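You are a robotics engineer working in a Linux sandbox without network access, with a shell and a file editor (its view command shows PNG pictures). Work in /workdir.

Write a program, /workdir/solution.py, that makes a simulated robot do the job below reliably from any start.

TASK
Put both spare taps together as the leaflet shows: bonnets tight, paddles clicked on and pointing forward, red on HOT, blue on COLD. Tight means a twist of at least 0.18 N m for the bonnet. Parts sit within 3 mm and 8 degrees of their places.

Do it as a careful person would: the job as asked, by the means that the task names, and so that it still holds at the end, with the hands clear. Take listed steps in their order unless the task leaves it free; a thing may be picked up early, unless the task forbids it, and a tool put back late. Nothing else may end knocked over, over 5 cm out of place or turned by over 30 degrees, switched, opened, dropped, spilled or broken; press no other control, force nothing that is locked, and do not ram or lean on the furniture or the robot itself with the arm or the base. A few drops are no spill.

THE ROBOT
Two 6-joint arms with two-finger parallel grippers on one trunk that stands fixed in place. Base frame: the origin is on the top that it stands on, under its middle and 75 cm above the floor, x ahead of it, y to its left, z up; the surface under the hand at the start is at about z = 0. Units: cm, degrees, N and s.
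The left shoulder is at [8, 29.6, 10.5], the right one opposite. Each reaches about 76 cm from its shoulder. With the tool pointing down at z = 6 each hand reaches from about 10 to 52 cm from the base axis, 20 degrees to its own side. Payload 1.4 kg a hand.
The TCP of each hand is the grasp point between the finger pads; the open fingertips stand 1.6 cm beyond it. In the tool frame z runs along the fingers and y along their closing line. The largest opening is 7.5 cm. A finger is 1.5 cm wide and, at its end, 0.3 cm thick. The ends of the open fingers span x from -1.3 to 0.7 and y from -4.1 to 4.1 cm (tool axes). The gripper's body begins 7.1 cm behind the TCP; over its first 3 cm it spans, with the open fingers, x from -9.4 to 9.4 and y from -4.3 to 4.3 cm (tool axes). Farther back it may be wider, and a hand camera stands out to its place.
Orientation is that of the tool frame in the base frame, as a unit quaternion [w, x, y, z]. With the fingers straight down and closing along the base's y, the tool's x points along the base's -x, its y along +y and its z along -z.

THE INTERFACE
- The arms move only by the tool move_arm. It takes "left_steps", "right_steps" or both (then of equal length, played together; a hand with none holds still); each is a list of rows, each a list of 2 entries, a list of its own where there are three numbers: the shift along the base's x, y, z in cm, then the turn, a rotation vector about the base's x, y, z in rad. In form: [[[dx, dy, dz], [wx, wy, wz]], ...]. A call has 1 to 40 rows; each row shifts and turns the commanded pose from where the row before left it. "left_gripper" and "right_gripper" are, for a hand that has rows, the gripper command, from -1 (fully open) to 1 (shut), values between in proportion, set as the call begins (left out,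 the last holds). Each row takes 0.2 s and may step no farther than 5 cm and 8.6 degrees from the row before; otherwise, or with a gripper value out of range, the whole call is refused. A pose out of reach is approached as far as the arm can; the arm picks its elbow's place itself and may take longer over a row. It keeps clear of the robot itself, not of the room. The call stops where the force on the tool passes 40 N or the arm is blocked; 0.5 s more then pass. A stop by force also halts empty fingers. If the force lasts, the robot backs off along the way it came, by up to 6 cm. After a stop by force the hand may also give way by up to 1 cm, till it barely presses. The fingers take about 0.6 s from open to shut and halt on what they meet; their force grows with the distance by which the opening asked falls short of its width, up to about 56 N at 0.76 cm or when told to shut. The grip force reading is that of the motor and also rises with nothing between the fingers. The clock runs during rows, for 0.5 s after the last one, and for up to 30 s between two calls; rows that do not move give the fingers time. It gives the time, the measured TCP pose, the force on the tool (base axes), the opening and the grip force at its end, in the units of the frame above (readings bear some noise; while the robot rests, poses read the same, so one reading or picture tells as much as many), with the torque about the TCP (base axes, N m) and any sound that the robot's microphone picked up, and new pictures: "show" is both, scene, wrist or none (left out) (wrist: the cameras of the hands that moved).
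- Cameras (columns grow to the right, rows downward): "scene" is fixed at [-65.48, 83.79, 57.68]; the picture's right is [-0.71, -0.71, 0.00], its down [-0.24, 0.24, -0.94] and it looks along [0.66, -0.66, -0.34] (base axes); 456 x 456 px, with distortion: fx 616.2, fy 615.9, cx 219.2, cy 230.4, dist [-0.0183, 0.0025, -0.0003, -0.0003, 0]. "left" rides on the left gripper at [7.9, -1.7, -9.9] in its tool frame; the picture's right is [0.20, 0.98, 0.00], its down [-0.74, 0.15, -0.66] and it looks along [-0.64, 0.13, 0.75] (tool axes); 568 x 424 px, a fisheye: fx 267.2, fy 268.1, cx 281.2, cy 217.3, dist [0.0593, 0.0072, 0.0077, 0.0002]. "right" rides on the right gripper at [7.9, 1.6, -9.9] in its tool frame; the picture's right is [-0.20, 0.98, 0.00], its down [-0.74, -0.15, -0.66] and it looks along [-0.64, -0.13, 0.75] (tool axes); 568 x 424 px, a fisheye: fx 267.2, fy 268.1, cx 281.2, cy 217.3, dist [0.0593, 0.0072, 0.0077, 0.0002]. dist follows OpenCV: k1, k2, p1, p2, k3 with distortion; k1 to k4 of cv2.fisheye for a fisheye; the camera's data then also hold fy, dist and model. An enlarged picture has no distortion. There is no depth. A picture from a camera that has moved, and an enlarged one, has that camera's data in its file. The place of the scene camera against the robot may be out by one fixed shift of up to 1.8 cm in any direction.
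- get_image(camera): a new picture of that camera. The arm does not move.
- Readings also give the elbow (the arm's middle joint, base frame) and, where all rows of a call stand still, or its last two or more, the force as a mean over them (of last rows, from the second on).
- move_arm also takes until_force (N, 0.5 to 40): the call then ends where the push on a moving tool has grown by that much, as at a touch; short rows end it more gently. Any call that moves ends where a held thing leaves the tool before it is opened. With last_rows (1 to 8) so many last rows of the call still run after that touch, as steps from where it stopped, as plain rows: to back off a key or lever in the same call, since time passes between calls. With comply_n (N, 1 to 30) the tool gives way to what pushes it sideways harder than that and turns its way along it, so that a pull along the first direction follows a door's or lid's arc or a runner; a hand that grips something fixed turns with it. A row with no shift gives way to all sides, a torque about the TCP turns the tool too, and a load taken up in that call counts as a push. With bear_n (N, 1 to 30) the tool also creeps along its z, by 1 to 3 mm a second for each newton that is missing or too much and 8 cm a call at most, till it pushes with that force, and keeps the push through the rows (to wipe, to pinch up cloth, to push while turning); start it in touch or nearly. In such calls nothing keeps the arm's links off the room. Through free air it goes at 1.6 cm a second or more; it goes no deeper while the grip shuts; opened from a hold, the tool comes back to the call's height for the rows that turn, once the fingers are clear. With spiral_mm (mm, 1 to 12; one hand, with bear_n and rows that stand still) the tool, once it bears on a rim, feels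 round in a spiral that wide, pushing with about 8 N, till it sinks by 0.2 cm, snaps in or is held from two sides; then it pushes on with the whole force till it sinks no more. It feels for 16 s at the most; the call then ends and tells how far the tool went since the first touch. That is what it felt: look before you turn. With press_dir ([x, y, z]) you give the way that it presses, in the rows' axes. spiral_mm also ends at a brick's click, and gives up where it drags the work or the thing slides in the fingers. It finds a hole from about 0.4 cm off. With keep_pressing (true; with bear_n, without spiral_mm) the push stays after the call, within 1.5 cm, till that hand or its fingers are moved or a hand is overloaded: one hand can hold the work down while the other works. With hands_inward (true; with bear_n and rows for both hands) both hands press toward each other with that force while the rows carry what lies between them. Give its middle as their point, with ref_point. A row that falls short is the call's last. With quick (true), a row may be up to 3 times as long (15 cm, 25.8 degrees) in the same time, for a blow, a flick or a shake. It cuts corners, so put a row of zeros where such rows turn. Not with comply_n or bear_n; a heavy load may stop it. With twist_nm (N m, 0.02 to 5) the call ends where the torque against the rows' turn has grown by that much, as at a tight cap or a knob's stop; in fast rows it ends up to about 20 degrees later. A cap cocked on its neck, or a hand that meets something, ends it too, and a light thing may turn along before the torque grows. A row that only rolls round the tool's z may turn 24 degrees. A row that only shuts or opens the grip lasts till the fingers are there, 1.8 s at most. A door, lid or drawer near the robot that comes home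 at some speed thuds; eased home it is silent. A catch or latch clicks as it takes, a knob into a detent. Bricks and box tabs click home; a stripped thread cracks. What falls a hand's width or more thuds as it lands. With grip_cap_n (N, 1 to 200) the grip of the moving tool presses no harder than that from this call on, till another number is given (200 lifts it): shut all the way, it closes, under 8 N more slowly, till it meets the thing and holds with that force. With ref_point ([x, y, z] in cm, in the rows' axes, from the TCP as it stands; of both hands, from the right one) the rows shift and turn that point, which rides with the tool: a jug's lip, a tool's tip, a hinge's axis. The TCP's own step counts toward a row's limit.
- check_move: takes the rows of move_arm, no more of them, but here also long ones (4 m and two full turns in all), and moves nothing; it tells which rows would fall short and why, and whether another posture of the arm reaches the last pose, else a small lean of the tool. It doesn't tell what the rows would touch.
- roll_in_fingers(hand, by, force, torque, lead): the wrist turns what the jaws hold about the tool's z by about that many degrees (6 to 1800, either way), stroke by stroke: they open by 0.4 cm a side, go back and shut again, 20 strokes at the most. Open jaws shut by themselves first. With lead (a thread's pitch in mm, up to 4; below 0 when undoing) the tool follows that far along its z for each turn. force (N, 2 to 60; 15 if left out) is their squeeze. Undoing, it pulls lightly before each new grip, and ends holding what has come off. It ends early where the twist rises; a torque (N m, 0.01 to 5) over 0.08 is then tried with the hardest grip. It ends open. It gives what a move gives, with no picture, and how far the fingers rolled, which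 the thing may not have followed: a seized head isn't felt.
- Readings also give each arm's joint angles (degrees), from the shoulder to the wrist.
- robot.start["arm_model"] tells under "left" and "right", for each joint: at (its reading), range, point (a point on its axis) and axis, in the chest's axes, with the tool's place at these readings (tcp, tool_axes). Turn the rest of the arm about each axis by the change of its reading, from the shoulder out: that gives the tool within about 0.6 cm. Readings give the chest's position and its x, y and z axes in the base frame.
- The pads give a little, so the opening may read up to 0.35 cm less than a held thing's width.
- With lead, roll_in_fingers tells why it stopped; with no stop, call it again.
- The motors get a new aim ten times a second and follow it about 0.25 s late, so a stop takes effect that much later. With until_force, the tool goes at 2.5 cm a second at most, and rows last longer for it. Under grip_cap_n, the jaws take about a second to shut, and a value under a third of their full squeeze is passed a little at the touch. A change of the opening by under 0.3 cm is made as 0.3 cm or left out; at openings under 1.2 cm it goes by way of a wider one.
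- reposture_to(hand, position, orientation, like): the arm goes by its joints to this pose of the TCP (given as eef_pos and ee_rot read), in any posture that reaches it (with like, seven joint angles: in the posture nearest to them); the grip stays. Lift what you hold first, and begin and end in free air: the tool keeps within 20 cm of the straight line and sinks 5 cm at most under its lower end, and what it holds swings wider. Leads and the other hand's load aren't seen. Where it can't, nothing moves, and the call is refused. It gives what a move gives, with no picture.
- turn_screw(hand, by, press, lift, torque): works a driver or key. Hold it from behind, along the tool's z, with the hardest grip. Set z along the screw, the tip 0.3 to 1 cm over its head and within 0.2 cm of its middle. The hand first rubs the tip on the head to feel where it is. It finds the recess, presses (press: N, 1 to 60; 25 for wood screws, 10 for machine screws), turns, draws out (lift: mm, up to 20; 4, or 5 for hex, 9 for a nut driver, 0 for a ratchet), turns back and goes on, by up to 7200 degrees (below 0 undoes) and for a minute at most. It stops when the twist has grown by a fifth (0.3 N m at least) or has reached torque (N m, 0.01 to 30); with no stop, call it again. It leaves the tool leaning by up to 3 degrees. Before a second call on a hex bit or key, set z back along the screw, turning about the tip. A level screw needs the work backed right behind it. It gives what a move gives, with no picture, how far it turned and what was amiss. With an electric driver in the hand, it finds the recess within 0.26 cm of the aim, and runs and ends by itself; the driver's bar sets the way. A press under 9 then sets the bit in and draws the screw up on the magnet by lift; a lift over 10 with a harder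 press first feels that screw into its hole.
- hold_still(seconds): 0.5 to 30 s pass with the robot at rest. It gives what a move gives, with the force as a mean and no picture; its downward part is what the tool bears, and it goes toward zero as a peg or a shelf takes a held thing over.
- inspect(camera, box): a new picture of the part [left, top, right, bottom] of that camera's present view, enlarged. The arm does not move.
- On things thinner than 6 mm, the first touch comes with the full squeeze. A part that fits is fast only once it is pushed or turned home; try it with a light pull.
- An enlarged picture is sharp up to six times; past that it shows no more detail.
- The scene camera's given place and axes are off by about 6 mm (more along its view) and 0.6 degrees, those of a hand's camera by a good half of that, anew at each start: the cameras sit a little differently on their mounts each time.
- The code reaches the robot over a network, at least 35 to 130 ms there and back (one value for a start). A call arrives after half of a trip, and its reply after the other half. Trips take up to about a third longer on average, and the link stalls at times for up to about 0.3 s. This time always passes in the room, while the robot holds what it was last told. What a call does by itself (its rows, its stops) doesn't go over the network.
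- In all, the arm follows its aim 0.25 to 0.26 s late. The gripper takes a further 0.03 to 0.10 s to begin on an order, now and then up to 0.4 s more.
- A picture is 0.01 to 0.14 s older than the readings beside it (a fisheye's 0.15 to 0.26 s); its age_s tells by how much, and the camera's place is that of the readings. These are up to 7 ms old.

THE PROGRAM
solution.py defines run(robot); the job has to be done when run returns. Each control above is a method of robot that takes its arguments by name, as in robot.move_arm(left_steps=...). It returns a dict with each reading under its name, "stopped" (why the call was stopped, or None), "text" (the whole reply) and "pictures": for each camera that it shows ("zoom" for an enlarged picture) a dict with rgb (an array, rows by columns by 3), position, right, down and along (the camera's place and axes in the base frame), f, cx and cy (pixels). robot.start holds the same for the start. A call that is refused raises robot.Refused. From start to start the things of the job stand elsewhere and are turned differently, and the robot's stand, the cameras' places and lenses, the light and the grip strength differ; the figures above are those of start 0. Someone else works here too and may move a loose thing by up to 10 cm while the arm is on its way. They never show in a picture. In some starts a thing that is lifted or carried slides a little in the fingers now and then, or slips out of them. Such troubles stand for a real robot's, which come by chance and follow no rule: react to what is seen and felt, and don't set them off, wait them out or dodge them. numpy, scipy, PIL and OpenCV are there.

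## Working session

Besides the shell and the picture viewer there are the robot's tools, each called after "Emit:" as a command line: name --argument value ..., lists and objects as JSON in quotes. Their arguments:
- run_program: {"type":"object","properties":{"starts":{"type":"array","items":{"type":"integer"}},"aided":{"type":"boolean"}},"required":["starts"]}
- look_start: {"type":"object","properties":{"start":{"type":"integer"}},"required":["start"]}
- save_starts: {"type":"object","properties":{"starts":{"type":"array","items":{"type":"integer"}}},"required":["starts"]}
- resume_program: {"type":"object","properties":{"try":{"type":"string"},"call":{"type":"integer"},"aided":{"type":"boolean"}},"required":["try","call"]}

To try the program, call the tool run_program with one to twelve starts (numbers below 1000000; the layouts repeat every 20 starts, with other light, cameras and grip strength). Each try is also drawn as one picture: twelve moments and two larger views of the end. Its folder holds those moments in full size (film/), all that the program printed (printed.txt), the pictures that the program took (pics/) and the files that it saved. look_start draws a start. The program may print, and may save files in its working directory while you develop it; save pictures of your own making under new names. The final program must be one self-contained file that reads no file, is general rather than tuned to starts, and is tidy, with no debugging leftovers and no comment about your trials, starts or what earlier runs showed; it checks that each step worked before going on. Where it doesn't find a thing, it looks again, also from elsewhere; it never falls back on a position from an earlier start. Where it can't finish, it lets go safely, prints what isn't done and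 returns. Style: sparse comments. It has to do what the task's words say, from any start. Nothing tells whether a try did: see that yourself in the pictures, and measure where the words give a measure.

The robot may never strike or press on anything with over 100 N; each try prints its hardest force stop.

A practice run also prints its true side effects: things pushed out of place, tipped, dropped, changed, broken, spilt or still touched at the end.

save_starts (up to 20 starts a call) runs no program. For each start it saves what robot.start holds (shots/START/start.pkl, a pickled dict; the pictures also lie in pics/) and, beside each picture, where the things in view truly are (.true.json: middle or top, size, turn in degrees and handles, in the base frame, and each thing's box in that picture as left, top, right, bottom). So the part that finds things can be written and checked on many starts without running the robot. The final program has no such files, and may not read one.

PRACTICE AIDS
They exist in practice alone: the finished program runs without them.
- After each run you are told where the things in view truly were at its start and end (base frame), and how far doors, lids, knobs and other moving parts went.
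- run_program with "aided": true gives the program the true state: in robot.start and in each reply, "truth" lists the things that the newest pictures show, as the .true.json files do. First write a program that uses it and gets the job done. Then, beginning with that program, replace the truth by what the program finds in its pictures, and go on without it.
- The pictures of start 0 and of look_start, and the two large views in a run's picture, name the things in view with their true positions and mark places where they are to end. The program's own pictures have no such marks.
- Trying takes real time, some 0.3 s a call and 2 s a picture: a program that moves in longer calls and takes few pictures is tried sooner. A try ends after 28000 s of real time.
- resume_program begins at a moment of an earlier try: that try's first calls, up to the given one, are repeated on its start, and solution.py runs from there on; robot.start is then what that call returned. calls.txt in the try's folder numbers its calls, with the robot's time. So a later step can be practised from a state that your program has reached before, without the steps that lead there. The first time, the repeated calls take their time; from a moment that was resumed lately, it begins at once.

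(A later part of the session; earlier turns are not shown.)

```bash
cd /workdir && cat src/c_vision.py src/d_arm.py
```

```text
# ---------------------------------------------------------------- vision

def chroma(rgb):
    grey = rgb.mean(-1, keepdims=True)
    return (rgb - grey) / (grey + 15)


class View:
    """A picture, its lens, the camera's pose T, and the solids that block its sight."""

    def __init__(self, picture, T, blocks=()):
        self.rgb = np.ascontiguousarray(picture["rgb"])
        self.size = np.array(self.rgb.shape[1::-1])
        self.f = np.array([picture["f"], picture.get("fy", picture["f"])])
        self.c = np.array([picture["cx"], picture["cy"]])
        self.fisheye = picture.get("model") == "fisheye"
        self.k = np.array(picture.get("dist", np.zeros(4)), float)
        self.T = T
        self.blocks = list(blocks)
        self.cache = {}

    @property
    def eye(self):
        return self.T[:3, 3]

    def bend(self, t):
        k, s = self.k, t * t
        if self.fisheye:
            return 1 + s * (k[0] + s * (k[1] + s * (k[2] + s * k[3])))
        return 1 + s * (k[0] + s * k[1])

    def project(self, P):
        V = (np.asarray(P, float) - self.eye) @ self.T[:3, :3]
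        r = np.hypot(V[..., 0], V[..., 1]) + 1e-9
        t = np.arctan2(r, V[..., 2]).clip(0, 1.5)
        if not self.fisheye:
            t = np.tan(t)
        return V[..., :2] * (t * self.bend(t) / r)[..., None] * self.f + self.c

    def ray(self, uv):
        m = (np.asarray(uv, float) - self.c) / self.f
        t = r = norm(m) + 1e-9
        for _ in range(10):
            t = r / self.bend(t)
        if not self.fisheye:
            t = np.arctan(t)
        return np.concatenate([m * (np.sin(t) / r)[..., None], np.cos(t)[..., None]], -1) @ self.T[:3, :3].T

    def on_plane(self, uv, z):
        d = self.ray(uv)
        return self.eye + d * ((z - self.eye[2]) / np.minimum(d[..., 2], -1e-3))[..., None]

    def inside(self, uv, margin=4):
        ok = np.all((uv > margin) & (uv < self.size - 1 - margin), -1)
        return ok & (norm(uv - self.c) < 1.13 * self.f[0] - margin) if self.fisheye else ok

    def scale(self, P):
        """Pixels per cm at a point."""
        side = unit(np.cross(P - self.eye, self.T[:3, 1])) * 0.1
        return 10 * norm(self.project(P + side) - self.project(P))

    def smooth(self, sigma):
        if sigma not in self.cache:
            self.cache[sigma] = cv2.GaussianBlur(self.rgb.astype(np.float32), (0, 0), sigma)
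        return self.cache[sigma]

    def sample(self, uv, sigma, image=None):
        uv = np.asarray(uv, np.float32)
        flat = uv.reshape(-1, uv.shape[-2], 2)
        image = self.smooth(sigma) if image is None else image
        got = cv2.remap(image, flat, None, cv2.INTER_LINEAR, borderMode=cv2.BORDER_REPLICATE)
        return got.reshape(uv.shape[:-1] + (-1,))

    def grain(self, sigma, sharp=False):
        """Edge direction as a double angle, of length near 1 on an edge and near 0 elsewhere."""
        if (sigma, sharp) not in self.cache:
            image = self.smooth(sigma) - self.smooth(2.5 * sigma) if sharp else self.smooth(sigma)
            gx, gy = (cv2.Sobel(image, -1, i, 1 - i, scale=0.125) for i in (1, 0))
            xx, yy, xy = (gx * gx).mean(2), (gy * gy).mean(2), (gx * gy).mean(2)
            floor = (12 if sharp else 6) * np.median(xx + yy) + (0.7 / sigma) ** 2
            self.cache[sigma, sharp] = np.dstack([xx - yy, 2 * xy]) / (xx + yy + floor)[..., None]
        return self.cache[sigma, sharp]

    def outline(self, shape, T, blocks=()):
        """The edge samples of a shape at pose T that this picture shows, with pixels and normals."""
        edges = shape.edges(apply(inv(T), self.eye))
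        world = moved(T, edges)
        uv = self.project(world[:, :3])
        t = unit(self.project(world[:, :3] + 0.01 * world[:, 3:6]) - uv)
        ok = self.inside(uv)
        ok[ok] = ~hidden(world[ok, :3], self.eye, self.blocks + list(blocks), 0.06)
        return edges[ok], uv[ok], np.c_[t[ok, 1], -t[ok, 0]]

    def snap(self, kinds, uv, n, reach):
        """Offsets along the normals to the nearest good edges, and where there is one."""
        s = np.arange(-reach - 1.5, reach + 1.51, 0.5)
        along = uv[:, None] + s[:, None] * n[:, None]
        t = (n[:, ::-1] * [1, -1])[:, None] * (1 if self.fisheye else 2)
        rgb = sum(self.sample(along + k * t, 0.7 if self.fisheye else 0.9) for k in (-1, 0, 1)) / 3
        d = (rgb[:, 3:] - rgb[:, :-3]) / 1.5
        mixes = np.array([[1 / 3, 1 / 3, 1 / 3], [1, -0.5, -0.5], [-0.5, -0.5, 1], [0, 0, 0], [0, 0, 0]])
        g = np.where((kinds == ANY)[:, None], norm(d) / 3 ** 0.5, np.einsum("isc,ic->is", d, mixes[kinds.astype(int)]))
        s = s[1:-2] + 0.25
        peak = (g[:, 1:-1] >= g[:, 2:]) & (g[:, 1:-1] > g[:, :-2]) & (g[:, 1:-1] > 1.3)
        merit = peak * np.sqrt(g[:, 1:-1].clip(0)) * np.exp(-0.5 * (s[1:-1] / (0.6 * reach)) ** 2)
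        i, rows = merit.argmax(1) + 1, np.arange(len(uv))
        a, b, c = g[rows, i - 1], g[rows, i], g[rows, i + 1]
        return s[i] + 0.25 * (a - c) / np.minimum(a - 2 * b + c, -1e-6), peak.any(1)

    def agreement(self, shape, T, blocks=(), sigma=1.0):
        """For each edge sample of a shape, how well the picture follows it: up to 1."""
        _, uv, n = self.outline(shape, T, blocks)
        if len(uv) < 12:
            return np.zeros(1)
        grain = self.sample(uv, sigma, self.grain(sigma))
        return grain[:, 0] * (n[:, 0] ** 2 - n[:, 1] ** 2) + grain[:, 1] * 2 * n[:, 0] * n[:, 1]

    def support(self, shape, T, blocks=(), sigma=1.0):
        return float(self.agreement(shape, T, blocks, sigma).mean())

    def tint(self, shape, T, blocks=()):
        """The median colour within a shape's outline, less its brightness."""
        uv = self.outline(shape, T, blocks)[1]
        pairs = np.random.default_rng(0).integers(len(uv), size=(2, 150))
        return np.median(chroma(self.sample(uv[pairs].mean(0), 1.5)), 0)

    def slide(self, shape, T, reach, blocks=(), sigma=1.5):
        """The best shift in the picture, up to reach pixels, of a shape's outline, and its support."""
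        _, uv, n = self.outline(shape, T, blocks)
        if len(uv) < 12:
            return np.zeros(2), 0.0
        reach, step = int(reach), max(1, int(sigma))
        key = ("padded", sigma, reach)
        if key not in self.cache:
            self.cache[key] = [np.pad(c, reach) for c in cv2.split(self.grain(sigma))]
        cos, sin = self.cache[key]
        skip = len(uv) // 160 + 1
        total = 0
        for (u, v), (a, b) in zip(np.round(uv[::skip]).astype(int), n[::skip].astype(np.float32)):
            cut = np.s_[v:v + 2 * reach + 1:step, u:u + 2 * reach + 1:step]
            total = total + cos[cut] * (a * a - b * b) + sin[cut] * (2 * a * b)
        v, u = np.unravel_index(total.argmax(), total.shape)
        return np.array([u, v]) * step - reach, float(total.max() / len(uv[::skip]))


def fit(views, shape, T, spread, reaches, blocks=(), prior=None):
    """Draws a shape onto the edges in the views. spread is the doubt in the prior pose, in the shape's axes.

    Gives the pose and the information matrix of the edges.
    """
    prior = T if prior is None else prior
    weight = np.diag(1 / np.square(spread)) if np.ndim(spread) == 1 else np.linalg.inv(spread)
    info = np.zeros((6, 6))
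    for reach in reaches:
        pairs = []
        for view in views:
            edges, uv, n = view.outline(shape, T, blocks)
            if len(uv) > 5:
                d, ok = view.snap(edges[:, 6], uv, n, reach)
                pairs.append((view, edges[ok, :3], (uv + d[:, None] * n)[ok], n[ok]))
        if not pairs:
            break

        def misses(at):
            return np.concatenate([((v.project(apply(at, P)) - uv) * n).sum(1) for v, P, uv, n in pairs])

        base = misses(T)
        J = np.array([misses(nudged(T, d * 1e-4)) - base for d in np.eye(6)]).T / 1e-4
        x, off = np.zeros(6), gap(prior, T)
        noise = 0.8 if views[0].fisheye else 2.0
        for _ in range(6):
            w = 1 / (1 + ((base + J @ x) / max(noise / 2.5, reach / 4)) ** 2) / noise ** 2
            info = J.T @ (w[:, None] * J)
            x = -np.linalg.solve(info + weight, J.T @ (w * base) + weight @ off)
        T = nudged(T, x)
    return T, info


def swivel(view, shape, T, reach, blocks=()):
    """Turns a shape about the eye, by up to reach pixels, to where it meets the picture's edges best."""
    eye, axis = pose(p=view.eye), view.T[:3, 2]
    tries = [eye @ pose(turn(a * axis)) @ inv(eye) @ T for a in np.arange(-6, 6.1, 1.5) * DEG]
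    (shift, _), T = max(((view.slide(shape, t, reach, blocks, 2.0), t) for t in tries), key=lambda pair: pair[0][1])
    uv = view.outline(shape, T, blocks)[1]
    if len(uv) < 12:
        return T
    R = Rotation.align_vectors(view.ray(uv + shift), view.ray(uv))[0].as_matrix()
    return eye @ pose(R) @ inv(eye) @ T


def find_labels(view, centre, span):
    """Looks for the HOT and COLD labels round a place. Gives their match (up to 1) and the holder's pose."""
    step = 0.25
    xs, ys = (np.arange(c - s, c + s, step) for c, s in zip(centre, np.add(span, 11)))
    points = np.dstack([*np.meshgrid(xs, ys, indexing="ij"), np.full((len(xs), len(ys)), 1.66)])
    uv = view.project(points)
    rgb = view.sample(uv, 0.7) * view.inside(uv)[..., None]
    tint = chroma(rgb)
    red, blue = (np.clip((c - 0.05) / 0.25, 0, 1).astype(np.float32) for c in (tint[..., 0], tint[..., 2] - 0.12))
    a, b = np.meshgrid(*[np.arange(-11, 11, step)] * 2, indexing="ij")
    best = (0.0, None)
    for yaw in np.arange(-30, 31, 3) * DEG:
        x, y = np.cos(yaw) * a + np.sin(yaw) * b, np.cos(yaw) * b - np.sin(yaw) * a
        matches = []
        for image, s in ((red, 1), (blue, -1)):
            out = np.maximum(np.abs(x + 3.67) - 0.92, np.abs(y - 5 * s) - 2.8)
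            core, rim = out < 0, (out > 0.3) & (out < 1.2)
            matches.append(cv2.matchTemplate(image, (core / core.sum() - rim / rim.sum()).astype(np.float32), cv2.TM_CCORR))
        match = np.sqrt(matches[0].clip(0) * matches[1].clip(0))
        if match.max() > best[0]:
            i, j = np.unravel_index(match.argmax(), match.shape)
            best = (float(match.max()), pose(turn(yaw * UP), (xs[i] + 11, ys[j] + 11, 0)))
    return best


# ---------------------------------------------------------------- arms

JOINTS = [0, 1, 3, 4, 5, 6]
# An arm's unknowns: joint offsets, their slopes, sag at shoulder and elbow, the camera's mount,
# a shift in the base's axes and one in the tool's.
ARM_DOUBT = np.r_[np.full(6, 2.0 * DEG), np.full(6, 0.007), 0.1 * DEG, 0.3 * DEG,
                  0.4, 0.4, 0.6, np.full(3, 0.4 * DEG), np.full(3, 3.0), 0.2, 0.05, 0.05]
MOUNT = np.s_[14:20]
PLAY = np.r_[np.full(3, 0.06), np.full(3, 0.15 * DEG)]


def tool_turn(yaw, pitch=0.0):
    """Fingers down, their backs toward yaw; a positive pitch lowers the camera's side."""
    return turn(yaw * UP) @ turn([0, -pitch, 0]) @ DOWN


def yaw_of(T):
    return wrap(heading(T[:3, 1]) - np.pi / 2)


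class Arm:
    """One arm: its joint model, corrected by the unknowns x, and its moves in true coordinates."""

    def __init__(self, link, name):
        self.link, self.name, self.side = link, name, SIDE[name]
        model, chest = link.last["arm_model"][name], np.array(link.last["chest position"])
        self.at = np.array(model["at"])[JOINTS] * DEG
        self.range = np.array(model["range"])[JOINTS] * DEG
        self.points = np.array(model["point"])[JOINTS] + chest
        self.axes = unit(np.array(model["axis"])[JOINTS])
        self.tool = pose(turn(rotvec(np.array(model["tool_axes"]).T)), model["tcp"] + chest)
        self.base = self.points[0] * [1, 1, 0]
        along = unit([-0.6435, 0.1315 * self.side, 0.754])
        down = unit(np.cross(along, [0.2003 * self.side, 0.9797, 0]))
        self.drawn_mount = pose(np.array([np.cross(down, along), down, along]).T, (7.9, -1.645 * self.side, -9.95))
        self.lens = link.last["pictures"][name]
        self.x = np.zeros(len(ARM_DOUBT))
        self.x[13] = 0.3 * DEG
        self.held = None  # a Thing, in the tool's axes

    def chain(self, q):
        T, axes, points = np.eye(4), [], []
        for a, p, d in zip(self.axes, self.points, q - self.at):
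            axes.append(T[:3, :3] @ a)
            points.append(T[:3, :3] @ p + T[:3, 3])
            R = turn(a * d)
            T = T @ pose(R, p - R @ p)
        return T @ self.tool, np.array(axes), np.array(points)

    def true_joints(self, q, x):
        T, axes, points = self.chain(q)
        masses = np.array([1.2, 1.0, 0.5, 0.8])
        middles = np.array([points[1:3].mean(0), points[2:4].mean(0), points[4], apply(T, (0, 0, -10))])
        load = [masses[j - 1:] @ np.cross(middles[j - 1:] - points[j], -0.0981 * UP) @ axes[j] for j in (1, 2)]
        sag = np.r_[0, x[12] * (load[0] - 5), x[13] * (load[1] - 4.5), 0, 0, 0]
        return q + x[:6] + x[6:12] * (q - [0.5, 0.2, 1.6, 1.2, 1.57, 0.3]) + sag

    def true_pose(self, q, read, x=None):
        x = self.x if x is None else x
        T = self.chain(self.true_joints(q, x))[0] @ inv(self.chain(q)[0]) @ read
        return shifted(T, x[20:23] + T[:3, :3] @ x[23:])

    def mount(self, x=None):
        return nudged(self.drawn_mount, (self.x if x is None else x)[MOUNT])

    def solve(self, T, margin=2 * DEG):
        """The joint readings at which the tool truly stands at T, or None."""
        T = shifted(T, -self.x[20:23] - T[:3, :3] @ self.x[23:])
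        wrist = apply(T, (-4.4, 0, -16.6)) - self.base
        if not 8 < np.hypot(*wrist[:2]) < 58:
            return None
        swing = heading(wrist)
        q = np.array([swing * self.axes[0, 2], 0.3, 1.5, 1.1, np.pi / 2, self.side * wrap(yaw_of(T) - swing)])
        for _ in range(25):
            now, axes, points = self.chain(q)
            miss = np.r_[T[:3, 3] - now[:3, 3], 20 * cv2.Rodrigues(T[:3, :3] @ now[:3, :3].T)[0].ravel()]
            if np.abs(miss).max() < 0.002:
                read = q - (self.true_joints(q, self.x) - q)
                read -= self.true_joints(read, self.x) - q
                return read if np.all((read > self.range[:, 0] + margin) & (read < self.range[:, 1] - margin)) else None
            J = np.vstack([np.cross(axes, now[:3, 3] - points).T, 20 * axes.T])
            step = np.linalg.solve(J.T @ J + 0.05 * np.eye(6), J.T @ miss)
            q = q + step * min(1, 0.5 / np.abs(step).max())
        return None

    def reading(self, key):
        return self.link.last[f"{self.name}_{key}"]

    @property
    def joints(self):
        return np.array(self.reading("joint angles"))[JOINTS] * DEG

    @property
    def read_pose(self):
        return pose(Rotation.from_quat(np.roll(self.reading("ee_rot"), -1)).as_matrix(), self.reading("eef_pos"))

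    @property
    def pose(self):
        return self.true_pose(self.joints, self.read_pose)

    @property
    def opening(self):
        return self.reading("opening")

    def command(self, T):
        """The pose to ask for so that the tool truly stands at T."""
        q = self.solve(T, margin=0.0)
        if q is None:
            raise Trouble(f"the {self.name} arm cannot reach {np.round(T[:3, 3], 1)}")
        return self.chain(q)[0]

    def steps(self, commands):
        pairs = zip([self.read_pose] + commands, commands)
        return [(b[:3, 3] - a[:3, 3], rotvec(b[:3, :3] @ a[:3, :3].T)) for a, b in pairs]

    def rows(self, path):
        rows = []
        for shift, spin in self.steps([self.command(T) for T in path]):
            n = int(max(norm(shift) / 4.5, norm(spin) / (8.3 * DEG))) + 1
            rows += [[(shift / n).tolist(), (spin / n).tolist()]] * n
        return rows

    def spares_itself(self, path):
        """Asks the robot whether a path, and the room round its end, is clear of its own body."""
        if min(self.polar(T)[1] for T in path) > 20:
            return True
        end = shifted(path[-1], -self.x[20:23])
        inward = unit((self.base - end[:3, 3]) * [1, 1, 0])
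        around = [shifted(end, 0.7 * (inward + s * np.cross(UP, inward))) for s in (1, -1)]
        commands = [self.command(T) for T in path[::-1][::len(path) // 30 + 1][::-1]] + around
        rows = [[shift.tolist(), spin.tolist()] for shift, spin in self.steps(commands)]
        return "body" not in self.link.call("check_move", **{f"{self.name}_steps": rows})["text"]

    def play(self, rows, opening=None, rest=0, **options):
        rows = rows + [[[0, 0, 0], [0, 0, 0]]] * rest
        if opening is not None:
            options[f"{self.name}_gripper"] = float(np.clip(1 - opening / 3.75, -1, 1))
        for i in range(0, len(rows), 40):
            reply = self.link.call("move_arm", **{f"{self.name}_steps": rows[i:i + 40]}, **options)
            if reply["stopped"]:
                break
        return reply

    def line(self, goal):
        return between(self.pose, goal)

    def polar(self, T):
        """A pose as swing, radius and height about the arm's base, yaw against the swing, and lean."""
        p = T[:3, 3] - self.base
        lean = rotvec(T[:3, :3] @ tool_turn(yaw_of(T)).T) @ turn(yaw_of(T) * UP)
        return np.r_[heading(p), np.hypot(*p[:2]), p[2], wrap(yaw_of(T) - heading(p)), lean]

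    def unpolar(self, c):
        R = turn((c[0] + c[3]) * UP) @ turn(c[4:]) @ DOWN
        return pose(R, self.base + [c[1] * np.cos(c[0]), c[1] * np.sin(c[0]), c[2]])

    def arc(self, start, goal):
        a, b = self.polar(start), self.polar(goal)
        d = b - a
        span = np.hypot(norm(d[1:3]), d[0] * max(a[1], b[1]))
        n = int(max(span / 2.2, (abs(d[0] + d[3]) + norm(d[4:])) / (5.2 * DEG))) + 1
        return [self.unpolar(a + d * t * t * (3 - 2 * t)) for t in np.arange(1, n + 1) / n]

    def move(self, path, **options):
        reply = self.play(self.rows(path), **options)
        if reply["stopped"]:
            if "asked" not in reply["stopped"]:
                raise Trouble(f"the {self.name} arm was {reply['stopped']}")
        elif "bear_n" not in options and norm(self.pose[:3, 3] - path[-1][:3, 3]) > 2.0:
            raise Trouble(f"the {self.name} arm fell short")
        return reply

    def settle(self, goal, within=0.04, tries=4):
        """Steps toward a pose till the fingertips rest there."""
        for _ in range(tries):
            miss = gap(goal, self.pose)
            if norm(miss[:2]) < within and abs(miss[2]) < 2 * within and norm(miss[3:]) < 0.8 * DEG:
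                break
            self.move(self.line(goal))

    def grip(self, opening, force=None):
        options = {} if force is None else {"grip_cap_n": force}
        return self.play([], opening=opening, rest=4 if force is None else 7, **options)

    def view(self, picture, T=None):
        T = self.pose if T is None else T
        return View(picture, T @ self.mount(), placed(T, hand_solids(self.opening)))

    def look(self):
        return self.view(self.link.call("get_image", camera=self.name)["pictures"][self.name])

    def enlarge(self, frame):
        return self.view(self.link.call("inspect", camera=self.name, box=frame)["pictures"]["zoom"])

    def zoom(self, point, radius):
        """An enlarged view of what lies within a radius of a point."""
        wide = self.view(self.lens)
        half = min(max(44.0, radius * wide.scale(point)), 110.0)
        u, v = np.clip(wide.project(point), half, wide.size - half)
        return self.enlarge([int(u - half), int(v - half), int(u + half), int(v + half)])


class Link:
    """The robot with its latest readings."""

    def __init__(self, robot):
        self.robot, self.last = robot, dict(robot.start)

    def call(self, name, **arguments):
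        try:
            reply = getattr(self.robot, name)(**arguments)
        except self.robot.Refused as refusal:
            raise Trouble(f"{name} was refused: {refusal}") from None
        if name != "check_move":
            self.last.update(reply)
        return reply


class Calibration:
    """A Kalman filter over both arms' unknowns and the board's place (x, y, yaw)."""

    def __init__(self, arms):
        self.arms = arms
        self.place = np.zeros(3)
        self.P = np.diag(np.r_[ARM_DOUBT, ARM_DOUBT, 3.0, 3.0, 0.2] ** 2)
        for arm in arms:
            self.trust_fingertips(arm)

    @property
    def board(self):
        return pose(turn(self.place[2] * UP), (*self.place[:2], 0))

    def fix_board(self):
        """From now on the board stays where it is reckoned to be, and the arms' unknowns take up the rest."""
        self.P = self.P - self.P[:, -3:] @ np.linalg.solve(self.P[-3:, -3:], self.P[-3:])

    def span(self, arm):
        n = len(ARM_DOUBT)
        return np.r_[np.arange(n) + n * self.arms.index(arm), np.arange(3) + 2 * n]

    def linearize(self, arm, model):
        x = np.r_[arm.x, self.place]
        T = model(x)
        H = np.zeros((6, len(self.P)))
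        H[:, self.span(arm)] = np.array([gap(T, model(x + d * 1e-5)) for d in np.eye(len(x))]).T / 1e-5
        return T, H

    def update(self, H, miss, info, slack):
        info = np.linalg.solve(np.eye(6) + info @ slack, info)
        gain = self.P @ H.T @ np.linalg.solve(np.eye(6) + info @ H @ self.P @ H.T, info)
        step = gain @ miss
        self.P = self.P - gain @ H @ self.P
        self.P = (self.P + self.P.T) / 2
        for arm in self.arms:
            arm.x = arm.x + step[self.span(arm)[:-3]]
        self.place = self.place + step[-3:]

    def trust_fingertips(self, arm):
        """In the middle of an arm's reach its fingertips lie near where they are read."""
        q = arm.solve(arm.unpolar(np.r_[-arm.side * 15 * DEG, 25, 5, 0, 0, 0, 0]))
        read = arm.chain(q)[0]
        T, H = self.linearize(arm, lambda x: arm.true_pose(q, read, x[:-3]))
        self.update(H, gap(T, read), np.diag([8.0, 8.0, 8.0, 0, 0, 0]), np.zeros((6, 6)))

    def see_fingers(self, arm, views):
        """Finds the camera's mount from the outline of the open fingers."""
        _, H = self.linearize(arm, lambda x: inv(arm.mount(x[:-3])))
        shape, T = finger_outline(arm.opening), np.eye(4)
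        for view in views:
            view.T, view.blocks = arm.mount(), []
        wide, *close = views
        tries = [shifted(T, d * unit(-wide.eye)) for d in (-0.8, -0.4, 0, 0.4, 0.8)]
        (shift, _), T = max(((wide.slide(shape, t, 24), t) for t in tries), key=lambda pair: pair[0][1])
        aim = wide.ray(wide.project(T[:3, 3]) + shift)
        T = pose(p=wide.eye + aim * norm(T[:3, 3] - wide.eye))
        spread = ARM_DOUBT[MOUNT] * [2, 2, 2, 1, 1, 1]
        T, info = fit([wide], shape, T, spread, (8, 5, 3, 2), prior=np.eye(4))
        if close:
            T, info = fit(close, shape, T, spread, (12, 8, 5, 4), prior=np.eye(4))
        support = min(view.support(shape, T, sigma=1.5) for view in close or [wide])
        if support > 0.4:
            self.update(H, gap(np.eye(4), T), info, np.diag(np.r_[np.full(3, 0.01), np.full(3, 0.3 * DEG)] ** 2))
        return support

    def see_board(self, arm, view, shape, blocks=(), guess=None):
        """Fits the board's landmarks in a wide view and learns from them. Tells whether they fitted."""
        q, read = arm.joints, arm.read_pose

        def model(x):
            board = pose(turn(x[-1] * UP), (x[-3], x[-2], 0))
            return inv(arm.true_pose(q, read, x[:-3]) @ arm.mount(x[:-3])) @ board

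        expected, H = self.linearize(arm, model)
        expected = view.T @ expected
        lever = inv(expected) @ arm.pose
        R, p = lever[:3, :3], lever[:3, 3]
        carry = np.block([[R, np.cross(p, R.T).T], [np.zeros((3, 3)), R]])
        slack = carry @ np.diag(PLAY ** 2) @ carry.T
        doubt = H @ self.P @ H.T + slack
        reaches = (5, 3, 2, 2) if guess is None else (12, 10, 8, 6, 4, 3, 2, 2)
        T, info = fit([view], shape, expected if guess is None else guess, 4 * doubt, reaches, blocks, expected)
        agreement = view.agreement(shape, T, blocks)
        if len(agreement) < 25 or agreement.mean() < 0.55:
            return False
        self.update(H, gap(expected, T), info, slack)
        view.T = arm.pose @ arm.mount()
        return True
```

```bash
cd /workdir && cat src/e_scene.py src/f_find.py src/g_plan.py src/h_job.py
```

```text
# ---------------------------------------------------------------- the scene

def skin(walls):
    """Points all over round walls."""
    return np.vstack([ring(r, z, 0.3)[:, :3] for r, z0, z1 in walls for z in np.linspace(z0, z1, int((z1 - z0) / 0.6) + 2)])


class Kind:
    """A sort of thing. Heights count from its foot; leans are those of its axis in the ways that it can rest."""

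    def __init__(self, name, shape, tint, leans=(0,), width=0.0, tips=0.0, waist=0.0, force=0, entry=0.0, seat=0.0):
        self.name, self.shape, self.tint = name, shape, tint
        self.leans = np.array(leans) * DEG
        self.width, self.tips, self.waist, self.force = width, tips, waist, force
        self.entry, self.seat = entry, seat
        self.round = shape is not PADDLE
        edges = shape.fixed[:, :3]
        self.height = edges[:, 2].max()
        self.middle = (edges.min(0) + edges.max(0)) / 2
        self.radius = norm(edges - self.middle).max()
        self.skin = np.vstack([skin(shape.walls), edges[::3], (0, 0, 0)])
        self.gape = max(2.2, width + 1.3)

    def resting(self, R, point):
        """Its pose, turned by R, with its middle over a point and its lowest spot at that point's height."""
        return pose(R, point - np.r_[(R @ self.middle)[:2], (self.skin @ R[2]).min()])

    def postures(self, leans, step=15 * DEG):
        for lean in leans:
            standing = self.round and abs(np.sin(lean)) < 0.1
            span = np.pi if self.name == "spring" else 2 * np.pi
            for yaw in [0.0] if standing else np.arange(0, span - 0.01, step):
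                yield turn(yaw * UP) @ turn([0, lean, 0])


KINDS = {kind.name: kind for kind in (
    Kind("seal cup", CUP, "orange", (0, 90, 180), width=1.9, tips=1.15, waist=1.1, force=4, entry=RIM, seat=4.7),
    Kind("valve stem", STEM, "plain", (0, 100.6), width=0.6, tips=2.7, waist=2.9, force=15, entry=RIM, seat=5.55),
    Kind("spring", SPRING, "plain", (0, 90), width=1.2, tips=0.55, waist=0.8, force=8, entry=9.95, seat=6.87),
    Kind("bonnet", BONNET, "plain", (0, 90, 180), width=3.35, tips=0.85, waist=1.4, force=25, entry=9.95, seat=6.02),
    Kind("red paddle", PADDLE, "red", (0, 164.4), width=1.8, tips=0.25, waist=0.8, force=50, entry=9.95, seat=8.7),
    Kind("blue paddle", PADDLE, "blue", (0, 164.4), width=1.8, tips=0.25, waist=0.8, force=50, entry=9.95, seat=8.7),
    Kind("socket", SOCKET, "green"),
    Kind("peg", PEG, "green"))}


class Thing:
    def __init__(self, kind, T, score=1.0):
        self.kind, self.T, self.score = kind, T, score

    @property
    def middle(self):
        return apply(self.T, self.kind.middle)

    @property
    def solids(self):
        return placed(self.T, self.kind.shape.solids)


HOLDER_SKIN = np.vstack(
    [rectangle(-5, 5, -10, 10, z, 0.5, ANY)[:, :3] for z in (1.0, 1.7)]
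    + [rectangle(2.9, 3.8, -8.5, 8.5, z, 0.5, ANY)[:, :3] for z in np.linspace(2.5, 5.85, 5)]
    + [at + np.vstack([skin([(1.35, 4.2, RIM), (1.65, 5.75, 6.05), (0.55, 2.6, 4.2)]),
                       rectangle(1.3, 3, -0.7, 0.7, 5.6, 0.4, ANY)[:, :3]]) for at in TAPS.values()])
CAMERA = np.array([(7.9 - 0.65 * a + 0.76 * b, y, -9.95 + 0.76 * a + 0.65 * b)
                   for a in (1.0, -2.6) for b in (1.4, -1.4) for y in (3.3, -3.3)])
STALK = np.array(list(itertools.product((-7.5, 0), (-2.9, 2.9), (-10, -15))))
PALM_CORNERS = np.array(list(itertools.product((-9.4, 1.1), (-4.5, 4.5), (-10, -4.85))))
BODY = [PALM, hull(CAMERA), hull(np.vstack([STALK, CAMERA[4:]]))]
# Behind the board and beside it stand things that the arms must keep off (board's axes).
FAR_LIMIT, SIDE_LIMIT = 14.7, -62.0


@functools.cache
def finger_sweep(narrow, wide):
    return [hull(np.vstack([(np.array(p) + [0, o / 2, 0]) * [1, s, 1] for o in (narrow, wide)]))
            for p in FINGER_PARTS for s in (1, -1)]


class Scene:
    """What is known to stand on the table."""

    def __init__(self, calibration):
        self.calibration = calibration
        self.holder_on_board = np.eye(4)
        self.things = []
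        self.fitted = {name: [] for name in TAPS}

    @property
    def board(self):
        return self.calibration.board

    @property
    def holder(self):
        return self.board @ self.holder_on_board

    def tap(self, name):
        return self.holder @ pose(p=TAPS[name])

    def seat(self, kind, name, height=None):
        return self.tap(name) @ pose(turn(np.pi * UP), (0, 0, kind.seat if height is None else height))

    def built(self):
        return [Thing(kind, self.seat(kind, name)) for name in TAPS for kind in self.fitted[name]]

    def landmarks(self):
        on_holder = np.vstack([LABELS] + [moved(pose(p=at), BORE) for name, at in TAPS.items() if not self.fitted[name]])
        return Shape([BOARD, moved(self.holder_on_board, on_holder)], solids=placed(self.holder_on_board, HOLDER_SOLIDS[1:]))

    def blocks(self):
        """The holder and what is fitted to it, as solids."""
        return placed(self.holder, HOLDER_SOLIDS) + [s for thing in self.built() for s in thing.solids]

    def obstacles(self, skip=None):
        things = [t for t in self.things + self.built() if t is not skip]
        return np.vstack([apply(self.holder, HOLDER_SKIN)] + [apply(t.T, t.kind.skin) for t in things])

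    def floor(self, points, grow=0.0):
        on_board = np.all(np.abs(apply(inv(self.board), points)[..., :2]) < np.add((12.5, 28.95), grow), -1)
        on_holder = np.all(np.abs(apply(inv(self.holder), points)[..., :2]) < np.add((5, 10), grow), -1)
        return np.where(on_holder, 1.7, BOARD_TOP * on_board)

    def grounded(self, point):
        return np.r_[point[:2], self.floor(point)]

    def room(self, arm, T, points, fingers, load=()):
        """The least clearance of a hand at T, and of its load, from the points, the floor and the limits."""
        wrist = apply(T, (-4.4, 0, -16.6))
        across = unit(np.cross(UP, wrist - arm.base))
        motor = wrist + 9.3 * unit(np.cross(T[:3, 2], across))
        corners = np.vstack([apply(T, np.vstack([PALM_CORNERS, CAMERA])),
                             [motor + 3 * d for d in (across, -across, T[:3, 2], -T[:3, 2])]])
        local = apply(inv(self.board), corners)
        bounds = min(FAR_LIMIT - local[:, 0].max(), local[:, 1].min() - SIDE_LIMIT,
                     (corners[:, 2] - self.floor(corners, 0.5)).min() - 0.3)
        near = apply(inv(T), points)
        near = near[(np.abs(near[:, 1]) < 7) & (np.abs(near[:, 0]) < 13) & (near[:, 2] < 8)]
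        if not len(near):
            return min(bounds, 2.0)
        return min(bounds, 2.0, clearance(near, [*fingers, *load]), clearance(near, BODY) - 0.4)

# ---------------------------------------------------------------- finding things

TINTS = {"orange": (0.48, -0.03), "red": (0.66, -0.36), "blue": (-0.42, -0.12), "plain": (-0.04, 0.0), "green": (-0.1, 0.13)}


def tint_names(colours):
    return np.array(list(TINTS))[norm(colours[..., None, :2] - np.array(list(TINTS.values()))).argmin(-1)]


def seeds(view, scene):
    """Pixels round which sharp edges run all ways that the board and the holder do not explain, and how many."""
    step = 0.16
    frame = np.array([(0, 0), (1, 0), (0, 1), (1, 1)]) * view.size
    corners = apply(inv(scene.board), view.on_plane(frame, BOARD_TOP))[:, :2].clip((-24, -50), (14.5, 50))
    x, y = np.meshgrid(*(np.arange(a, b + step, step) for a, b in zip(corners.min(0), corners.max(0))))
    points = apply(scene.board, np.dstack([x, y, np.full(x.shape, BOARD_TOP)]))
    uv = view.project(points)
    free = view.inside(uv) & (np.maximum(np.abs(x + 11.45) - 0.6, np.abs(y) - 6.0) > 0.3)
    free &= np.abs(np.maximum(np.abs(x) - 12.45, np.abs(y) - 28.9)) > 0.25
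    free[free] = ~hidden(points[free], view.eye, view.blocks + scene.blocks(), 0.35)
    grain = view.grain(1.5, sharp=True)
    edges = view.sample(uv, 0, cv2.GaussianBlur(np.dstack([grain, norm(grain)]) * norm(grain)[..., None], (0, 0), 1.5))
    edges = cv2.GaussianBlur(edges * free[..., None], (0, 0), 0.55 / step)
    busy = edges[..., 2] - norm(edges[..., :2])
    peaks = (busy >= cv2.dilate(busy, np.ones((11, 11)))) & (busy > 0.02)
    return sorted(zip(busy[peaks], map(tuple, uv[peaks])), reverse=True)[:20]


def refine(view, kind, T, doubt, blocks=(), reaches=(8, 6, 4, 3, 3)):
    """Fits a resting thing. doubt is in its place (level, in height), its yaw and its tilt."""
    level, height, yaw, tilt = doubt
    if kind.round and abs(T[2, 2]) > 0.9:
        yaw = 1e-3
    R = np.kron(np.eye(2), T[:3, :3])
    spread = R.T @ np.diag(np.square([level, level, height, tilt, tilt, yaw])) @ R
    return fit([view], kind.shape, T, spread, reaches, blocks)[0]


def slid(view, shape, T, middle, reach, blocks=()):
    """A pose shifted on the level by up to about reach, to where the shape meets the picture's edges best."""
    centre = apply(T, middle)
    scale = view.scale(centre)
    shift, support = view.slide(shape, T, 8 * np.ceil(reach * scale / 8), blocks, 2.5 if scale > 35 else 2.0)
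    return shifted(T, view.on_plane(view.project(centre) + shift, centre[2]) - centre), support


def match(view, scene, kind, pixel, leans, reach, blocks):
    """The best resting pose of a kind near a pixel: its evidence, and the Thing."""
    point = scene.grounded(view.on_plane(pixel, scene.floor(view.on_plane(pixel, 1.0)) + min(kind.height / 2, 1.3)))
    tries = [slid(view, kind.shape, kind.resting(R, point), kind.middle, reach, blocks) for R in kind.postures(leans)]
    best = (0.0, None)
    for T, _ in sorted(tries, key=lambda pair: -pair[1])[:3]:
        centre = apply(T, kind.middle)
        lift = scene.floor(apply(T, kind.waist * UP)) - point[2]
        T = shifted(T, view.on_plane(view.project(centre), centre[2] + lift) - centre)
        T = refine(view, kind, T, (0.5, 0.12, 0.15, 0.002 if kind.round else 0.05), blocks, (6, 4, 3))
        agreement = view.agreement(kind.shape, T, blocks, 1.5)
        evidence = (agreement - 0.3).sum()
        if evidence > best[0]:
            tint = tint_names(view.tint(kind.shape, T, blocks))
            if tint == kind.tint or (tint, kind.shape) in (("green", STEM), ("green", SPRING)):
                best = (evidence, Thing(kind, T, agreement.mean()))
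    return best


def covers(view, thing, pixel, margin):
    return hidden(view.on_plane(pixel, 0.0)[None], view.eye, thing.solids, margin)[0]


def sight(view, scene):
    """All the things that an enlarged view shows."""
    found, blocks = [], scene.blocks()
    for pixel in seeds(view, scene):
        if any(covers(view, thing, pixel, 0.25) for thing in found):
            continue
        patch = pixel + 0.6 * view.scale(view.on_plane(pixel, 1.0)) * np.mgrid[-1:1:7j, -1:1:7j].reshape(2, -1).T
        names = tint_names(chroma(view.sample(patch, 1.5)))
        tints = [t for t in ("orange", "red", "blue") if np.mean(names == t) > 0.15] or ["plain", "green"]
        kinds = [kind for kind in KINDS.values() if kind.tint in tints]
        hiding = blocks + [s for thing in found if thing.kind.force for s in thing.solids]
        best = (0.0, None)
        for leans in (np.s_[:1], np.s_[1:]):
            for kind in kinds:
                if len(kind.leans[leans]) and (best[1] is None or best[1].score < 0.72):
                    best = max(best, match(view, scene, kind, pixel, kind.leans[leans], kind.radius + 0.2, hiding), key=lambda b: b[0])
        thing = best[1]
        if thing and best[0] > 5 and not any(norm(thing.middle - other.middle) < 1.0 for other in found):
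            thing.evidence = best[0]
            found.append(thing)
    return found

# ---------------------------------------------------------------- planning

class Planner:
    """Chooses paths, grasps and places to put a part down."""

    def __init__(self, scene, arms):
        self.scene, self.arms = scene, arms

    def route(self, arm, goal, opening):
        """A clear path to a pose, as low as the things on the way allow."""
        start, points, fingers = arm.pose, self.scene.obstacles(), finger_sweep(0.0, round(opening, 1))
        load, hang = [], 1.7
        if arm.held:
            load, hang = arm.held.solids, max(hang, apply(arm.held.T, arm.held.kind.skin)[:, 2].max())
        ends = [self.scene.room(arm, T, points, fingers, load) for T in (start, goal)]
        for tuck, level in itertools.product((0, 6, -5, 12), (7, 9.5, 12.5)):
            path = self.lifted(arm, start, goal, level + hang, tuck)
            needed = [min(1.0, *(end - 0.1 + 0.15 * norm(T[:3, 3] - E[:3, 3]) for end, E in zip(ends, (start, goal))))
                      for T in path]
            if path and all(self.scene.room(arm, T, points, fingers, load) >= n for T, n in zip(path, needed)):
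                if arm.spares_itself(path):
                    return path
        raise Trouble(f"the {arm.name} arm finds no clear way")

    def lifted(self, arm, start, goal, z, tuck):
        """The arc between two poses, raised toward a height as far as the arm reaches, and tucked in halfway."""
        arc, path = [start] + arm.arc(start, goal), []
        if norm(goal[:2, 3] - start[:2, 3]) < 2.5 and not tuck:
            z = 0.0
        for i, T in enumerate(arc):
            bulge = np.sin(np.pi * i / (len(arc) - 1)) ** 2
            T = arm.unpolar(arm.polar(T) - bulge * np.r_[0, tuck, 0, 0, 0, 8 * DEG * (tuck > 0), 0])
            rises = np.r_[np.arange(z - T[2, 3], 0, -0.8), 0]
            T = next((U for U in (shifted(T, d * UP) for d in rises) if arm.solve(U, DEG / 2) is not None), None)
            if T is None:
                return []
            path.append(T)
        return between(start, path[0]) + path[1:] + between(path[-1], goal)

    def lookout(self, arm, point, roll=0.0):
        """A pose from which the hand's camera sees a point clear of the fingers."""
        yaw, points = heading(point - arm.base) + roll, self.scene.obstacles()
        for pitch, z in itertools.product(np.array([0, 12, 24, 36]) * DEG, (16, 14)):
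            R = tool_turn(yaw, pitch)
            lens = R @ arm.drawn_mount[:3, 3]
            reach = (z + lens[2]) * np.tan(pitch + 20 * DEG)
            c = arm.polar(pose(R, np.r_[point[:2] - reach * np.array([np.cos(yaw), np.sin(yaw)]) - lens[:2], z]))
            T = arm.unpolar(np.r_[c[0], max(c[1], 20.5), c[2:]])
            if c[1] < 31 and arm.solve(T) is not None and self.scene.room(arm, T, points, finger_sweep(0.0, 7.5)) > 1:
                return T
        return None

# ---------------------------------------------------------------- the job

FRAMES = ([88, 2, 296, 210], [272, 2, 480, 210])


class Job:
    def __init__(self, robot):
        self.link = Link(robot)
        self.arms = [Arm(self.link, name) for name in ("right", "left")]
        self.calibration = Calibration(self.arms)
        self.scene = Scene(self.calibration)
        self.planner = Planner(self.scene, self.arms)
        self.sightings = {arm: 0 for arm in self.arms}

    def perch(self, arm, swing, radius=21.0, z=16.0):
        """An upright pose, swung by so many degrees toward the other arm."""
        return arm.unpolar(np.r_[-arm.side * swing * DEG, radius, z, 0, 0, 0, 0])

    def park(self, arm):
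        goal = self.perch(arm, -10, z=14.5)
        if norm(arm.pose[:3, 3] - goal[:3, 3]) > 3:
            arm.move(self.planner.route(arm, goal, arm.opening))

    def travel(self, arm, goal, opening=None):
        for other in self.arms:
            if other is not arm:
                self.park(other)
        arm.move(self.planner.route(arm, goal, max(arm.opening, opening or 0)), opening=opening)

    def learn(self, arm):
        """Corrects the arm's model by a look at the board."""
        view, landmarks = arm.look(), self.scene.landmarks()
        blocks = placed(arm.pose, arm.held.solids) if arm.held else []
        see = functools.partial(self.calibration.see_board, arm, view, landmarks, blocks)
        if any(self.sightings.values()):
            settled = self.sightings[arm] > 1
            fitted = (settled and see()) or see(swivel(view, landmarks, self.scene.board, 22 if settled else 45, blocks))
        else:
            match, guess = find_labels(view, (28, -5), (12, 35))
            if match < 0.5:
                return False
            self.calibration.place = np.r_[guess[:2, 3], heading(guess[:3, 0])]
            fitted = see(guess)
        self.sightings[arm] += fitted
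        return fitted

    def check_camera(self, arm):
        """Finds how the camera sits on the hand, with the table behind the open fingers."""
        for swing in (-10, 10, -25, 25):
            arm.move(arm.arc(arm.pose, self.perch(arm, swing, z=14.5)), opening=7.5)
            views = [arm.look()] + [arm.zoom(apply(arm.pose, (0, s * 3.75, 0.3)), 2.4) for s in (1, -1)]
            if self.calibration.see_fingers(arm, views) > 0.4:
                return
        raise Trouble(f"the {arm.name} camera does not show the fingers")

    def find_board(self):
        for arm in self.arms:
            for swing in (45, 20, 65, -5, -25):
                arm.move(arm.arc(arm.pose, self.perch(arm, swing)))
                if self.learn(arm):
                    return
            arm.move(arm.arc(arm.pose, self.perch(arm, -10, z=14.5)))
        raise Trouble("the tap holder is nowhere to be seen")

    def calibrate(self):
        for arm in self.arms:
            self.check_camera(arm)
        self.find_board()
        for arm in self.arms:
            x, y, _ = apply(self.scene.holder, (-3.5, 0, 0))
            point = np.array([x, np.clip(y, arm.base[1] - 26, arm.base[1] + 26), 0])
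            for roll in (0, 35, -35, 15, -15, 50, -50):
                goal = self.planner.lookout(arm, point, roll * DEG) if self.sightings[arm] < 3 else None
                if goal is not None:
                    self.travel(arm, goal)
                    self.learn(arm)
        self.calibration.fix_board()

    def sweep(self, cells, least):
        """Yields enlarged views till they have covered the cells, as far as the cameras can."""
        options = []
        for arm, swing, radius in itertools.product(self.arms, range(-45, 91, 15), (20.5, 28)):
            T = self.perch(arm, swing, radius, 16 if radius < 25 else 14.5)
            if arm.solve(T) is not None and self.scene.room(arm, T, self.scene.obstacles(), finger_sweep(0.0, 7.5)) > 1:
                view = arm.view(arm.lens, T)
                uv = view.project(cells)
                shown = ~hidden(cells, view.eye, view.blocks + self.scene.blocks(), 0.4)
                options.append((arm, T, [shown & np.all((uv > np.add(f[:2], 12)) & (uv < np.subtract(f[2:], 12)), 1) for f in FRAMES]))
        unseen, chosen = np.ones(len(cells), bool), []
        while options:
            arm, T, covers = max(options, key=lambda option: (np.any(option[2], 0) & unseen).sum())
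            frames = [f for f, cover in zip(FRAMES, covers) if (cover & unseen).sum() >= least]
            if not frames:
                break
            chosen.append((arm, T, frames))
            unseen &= ~np.any(covers, 0)
        chosen.sort(key=lambda c: (-c[0].side, c[0].polar(c[1])[0]))
        for arm, T, frames in chosen:
            self.travel(arm, T, 7.5)
            self.learn(arm)
            for frame in frames:
                yield arm.enlarge(frame)

    def zone(self):
        x, y = np.meshgrid(np.arange(-15, 13.5, 1.5), np.arange(-33, 41, 1.5))
        cells = apply(self.scene.board, np.c_[x.ravel(), y.ravel(), np.full(x.size, 1.2)])
        return cells[self.scene.floor(cells, 0.5) < 1]


def run(robot):
    job = Job(robot)
    job.calibrate()
    for view in job.sweep(job.zone(), 8):
        pass
    print(job.calibration.place, job.sightings.values(), job.link.last["time_s"])
```

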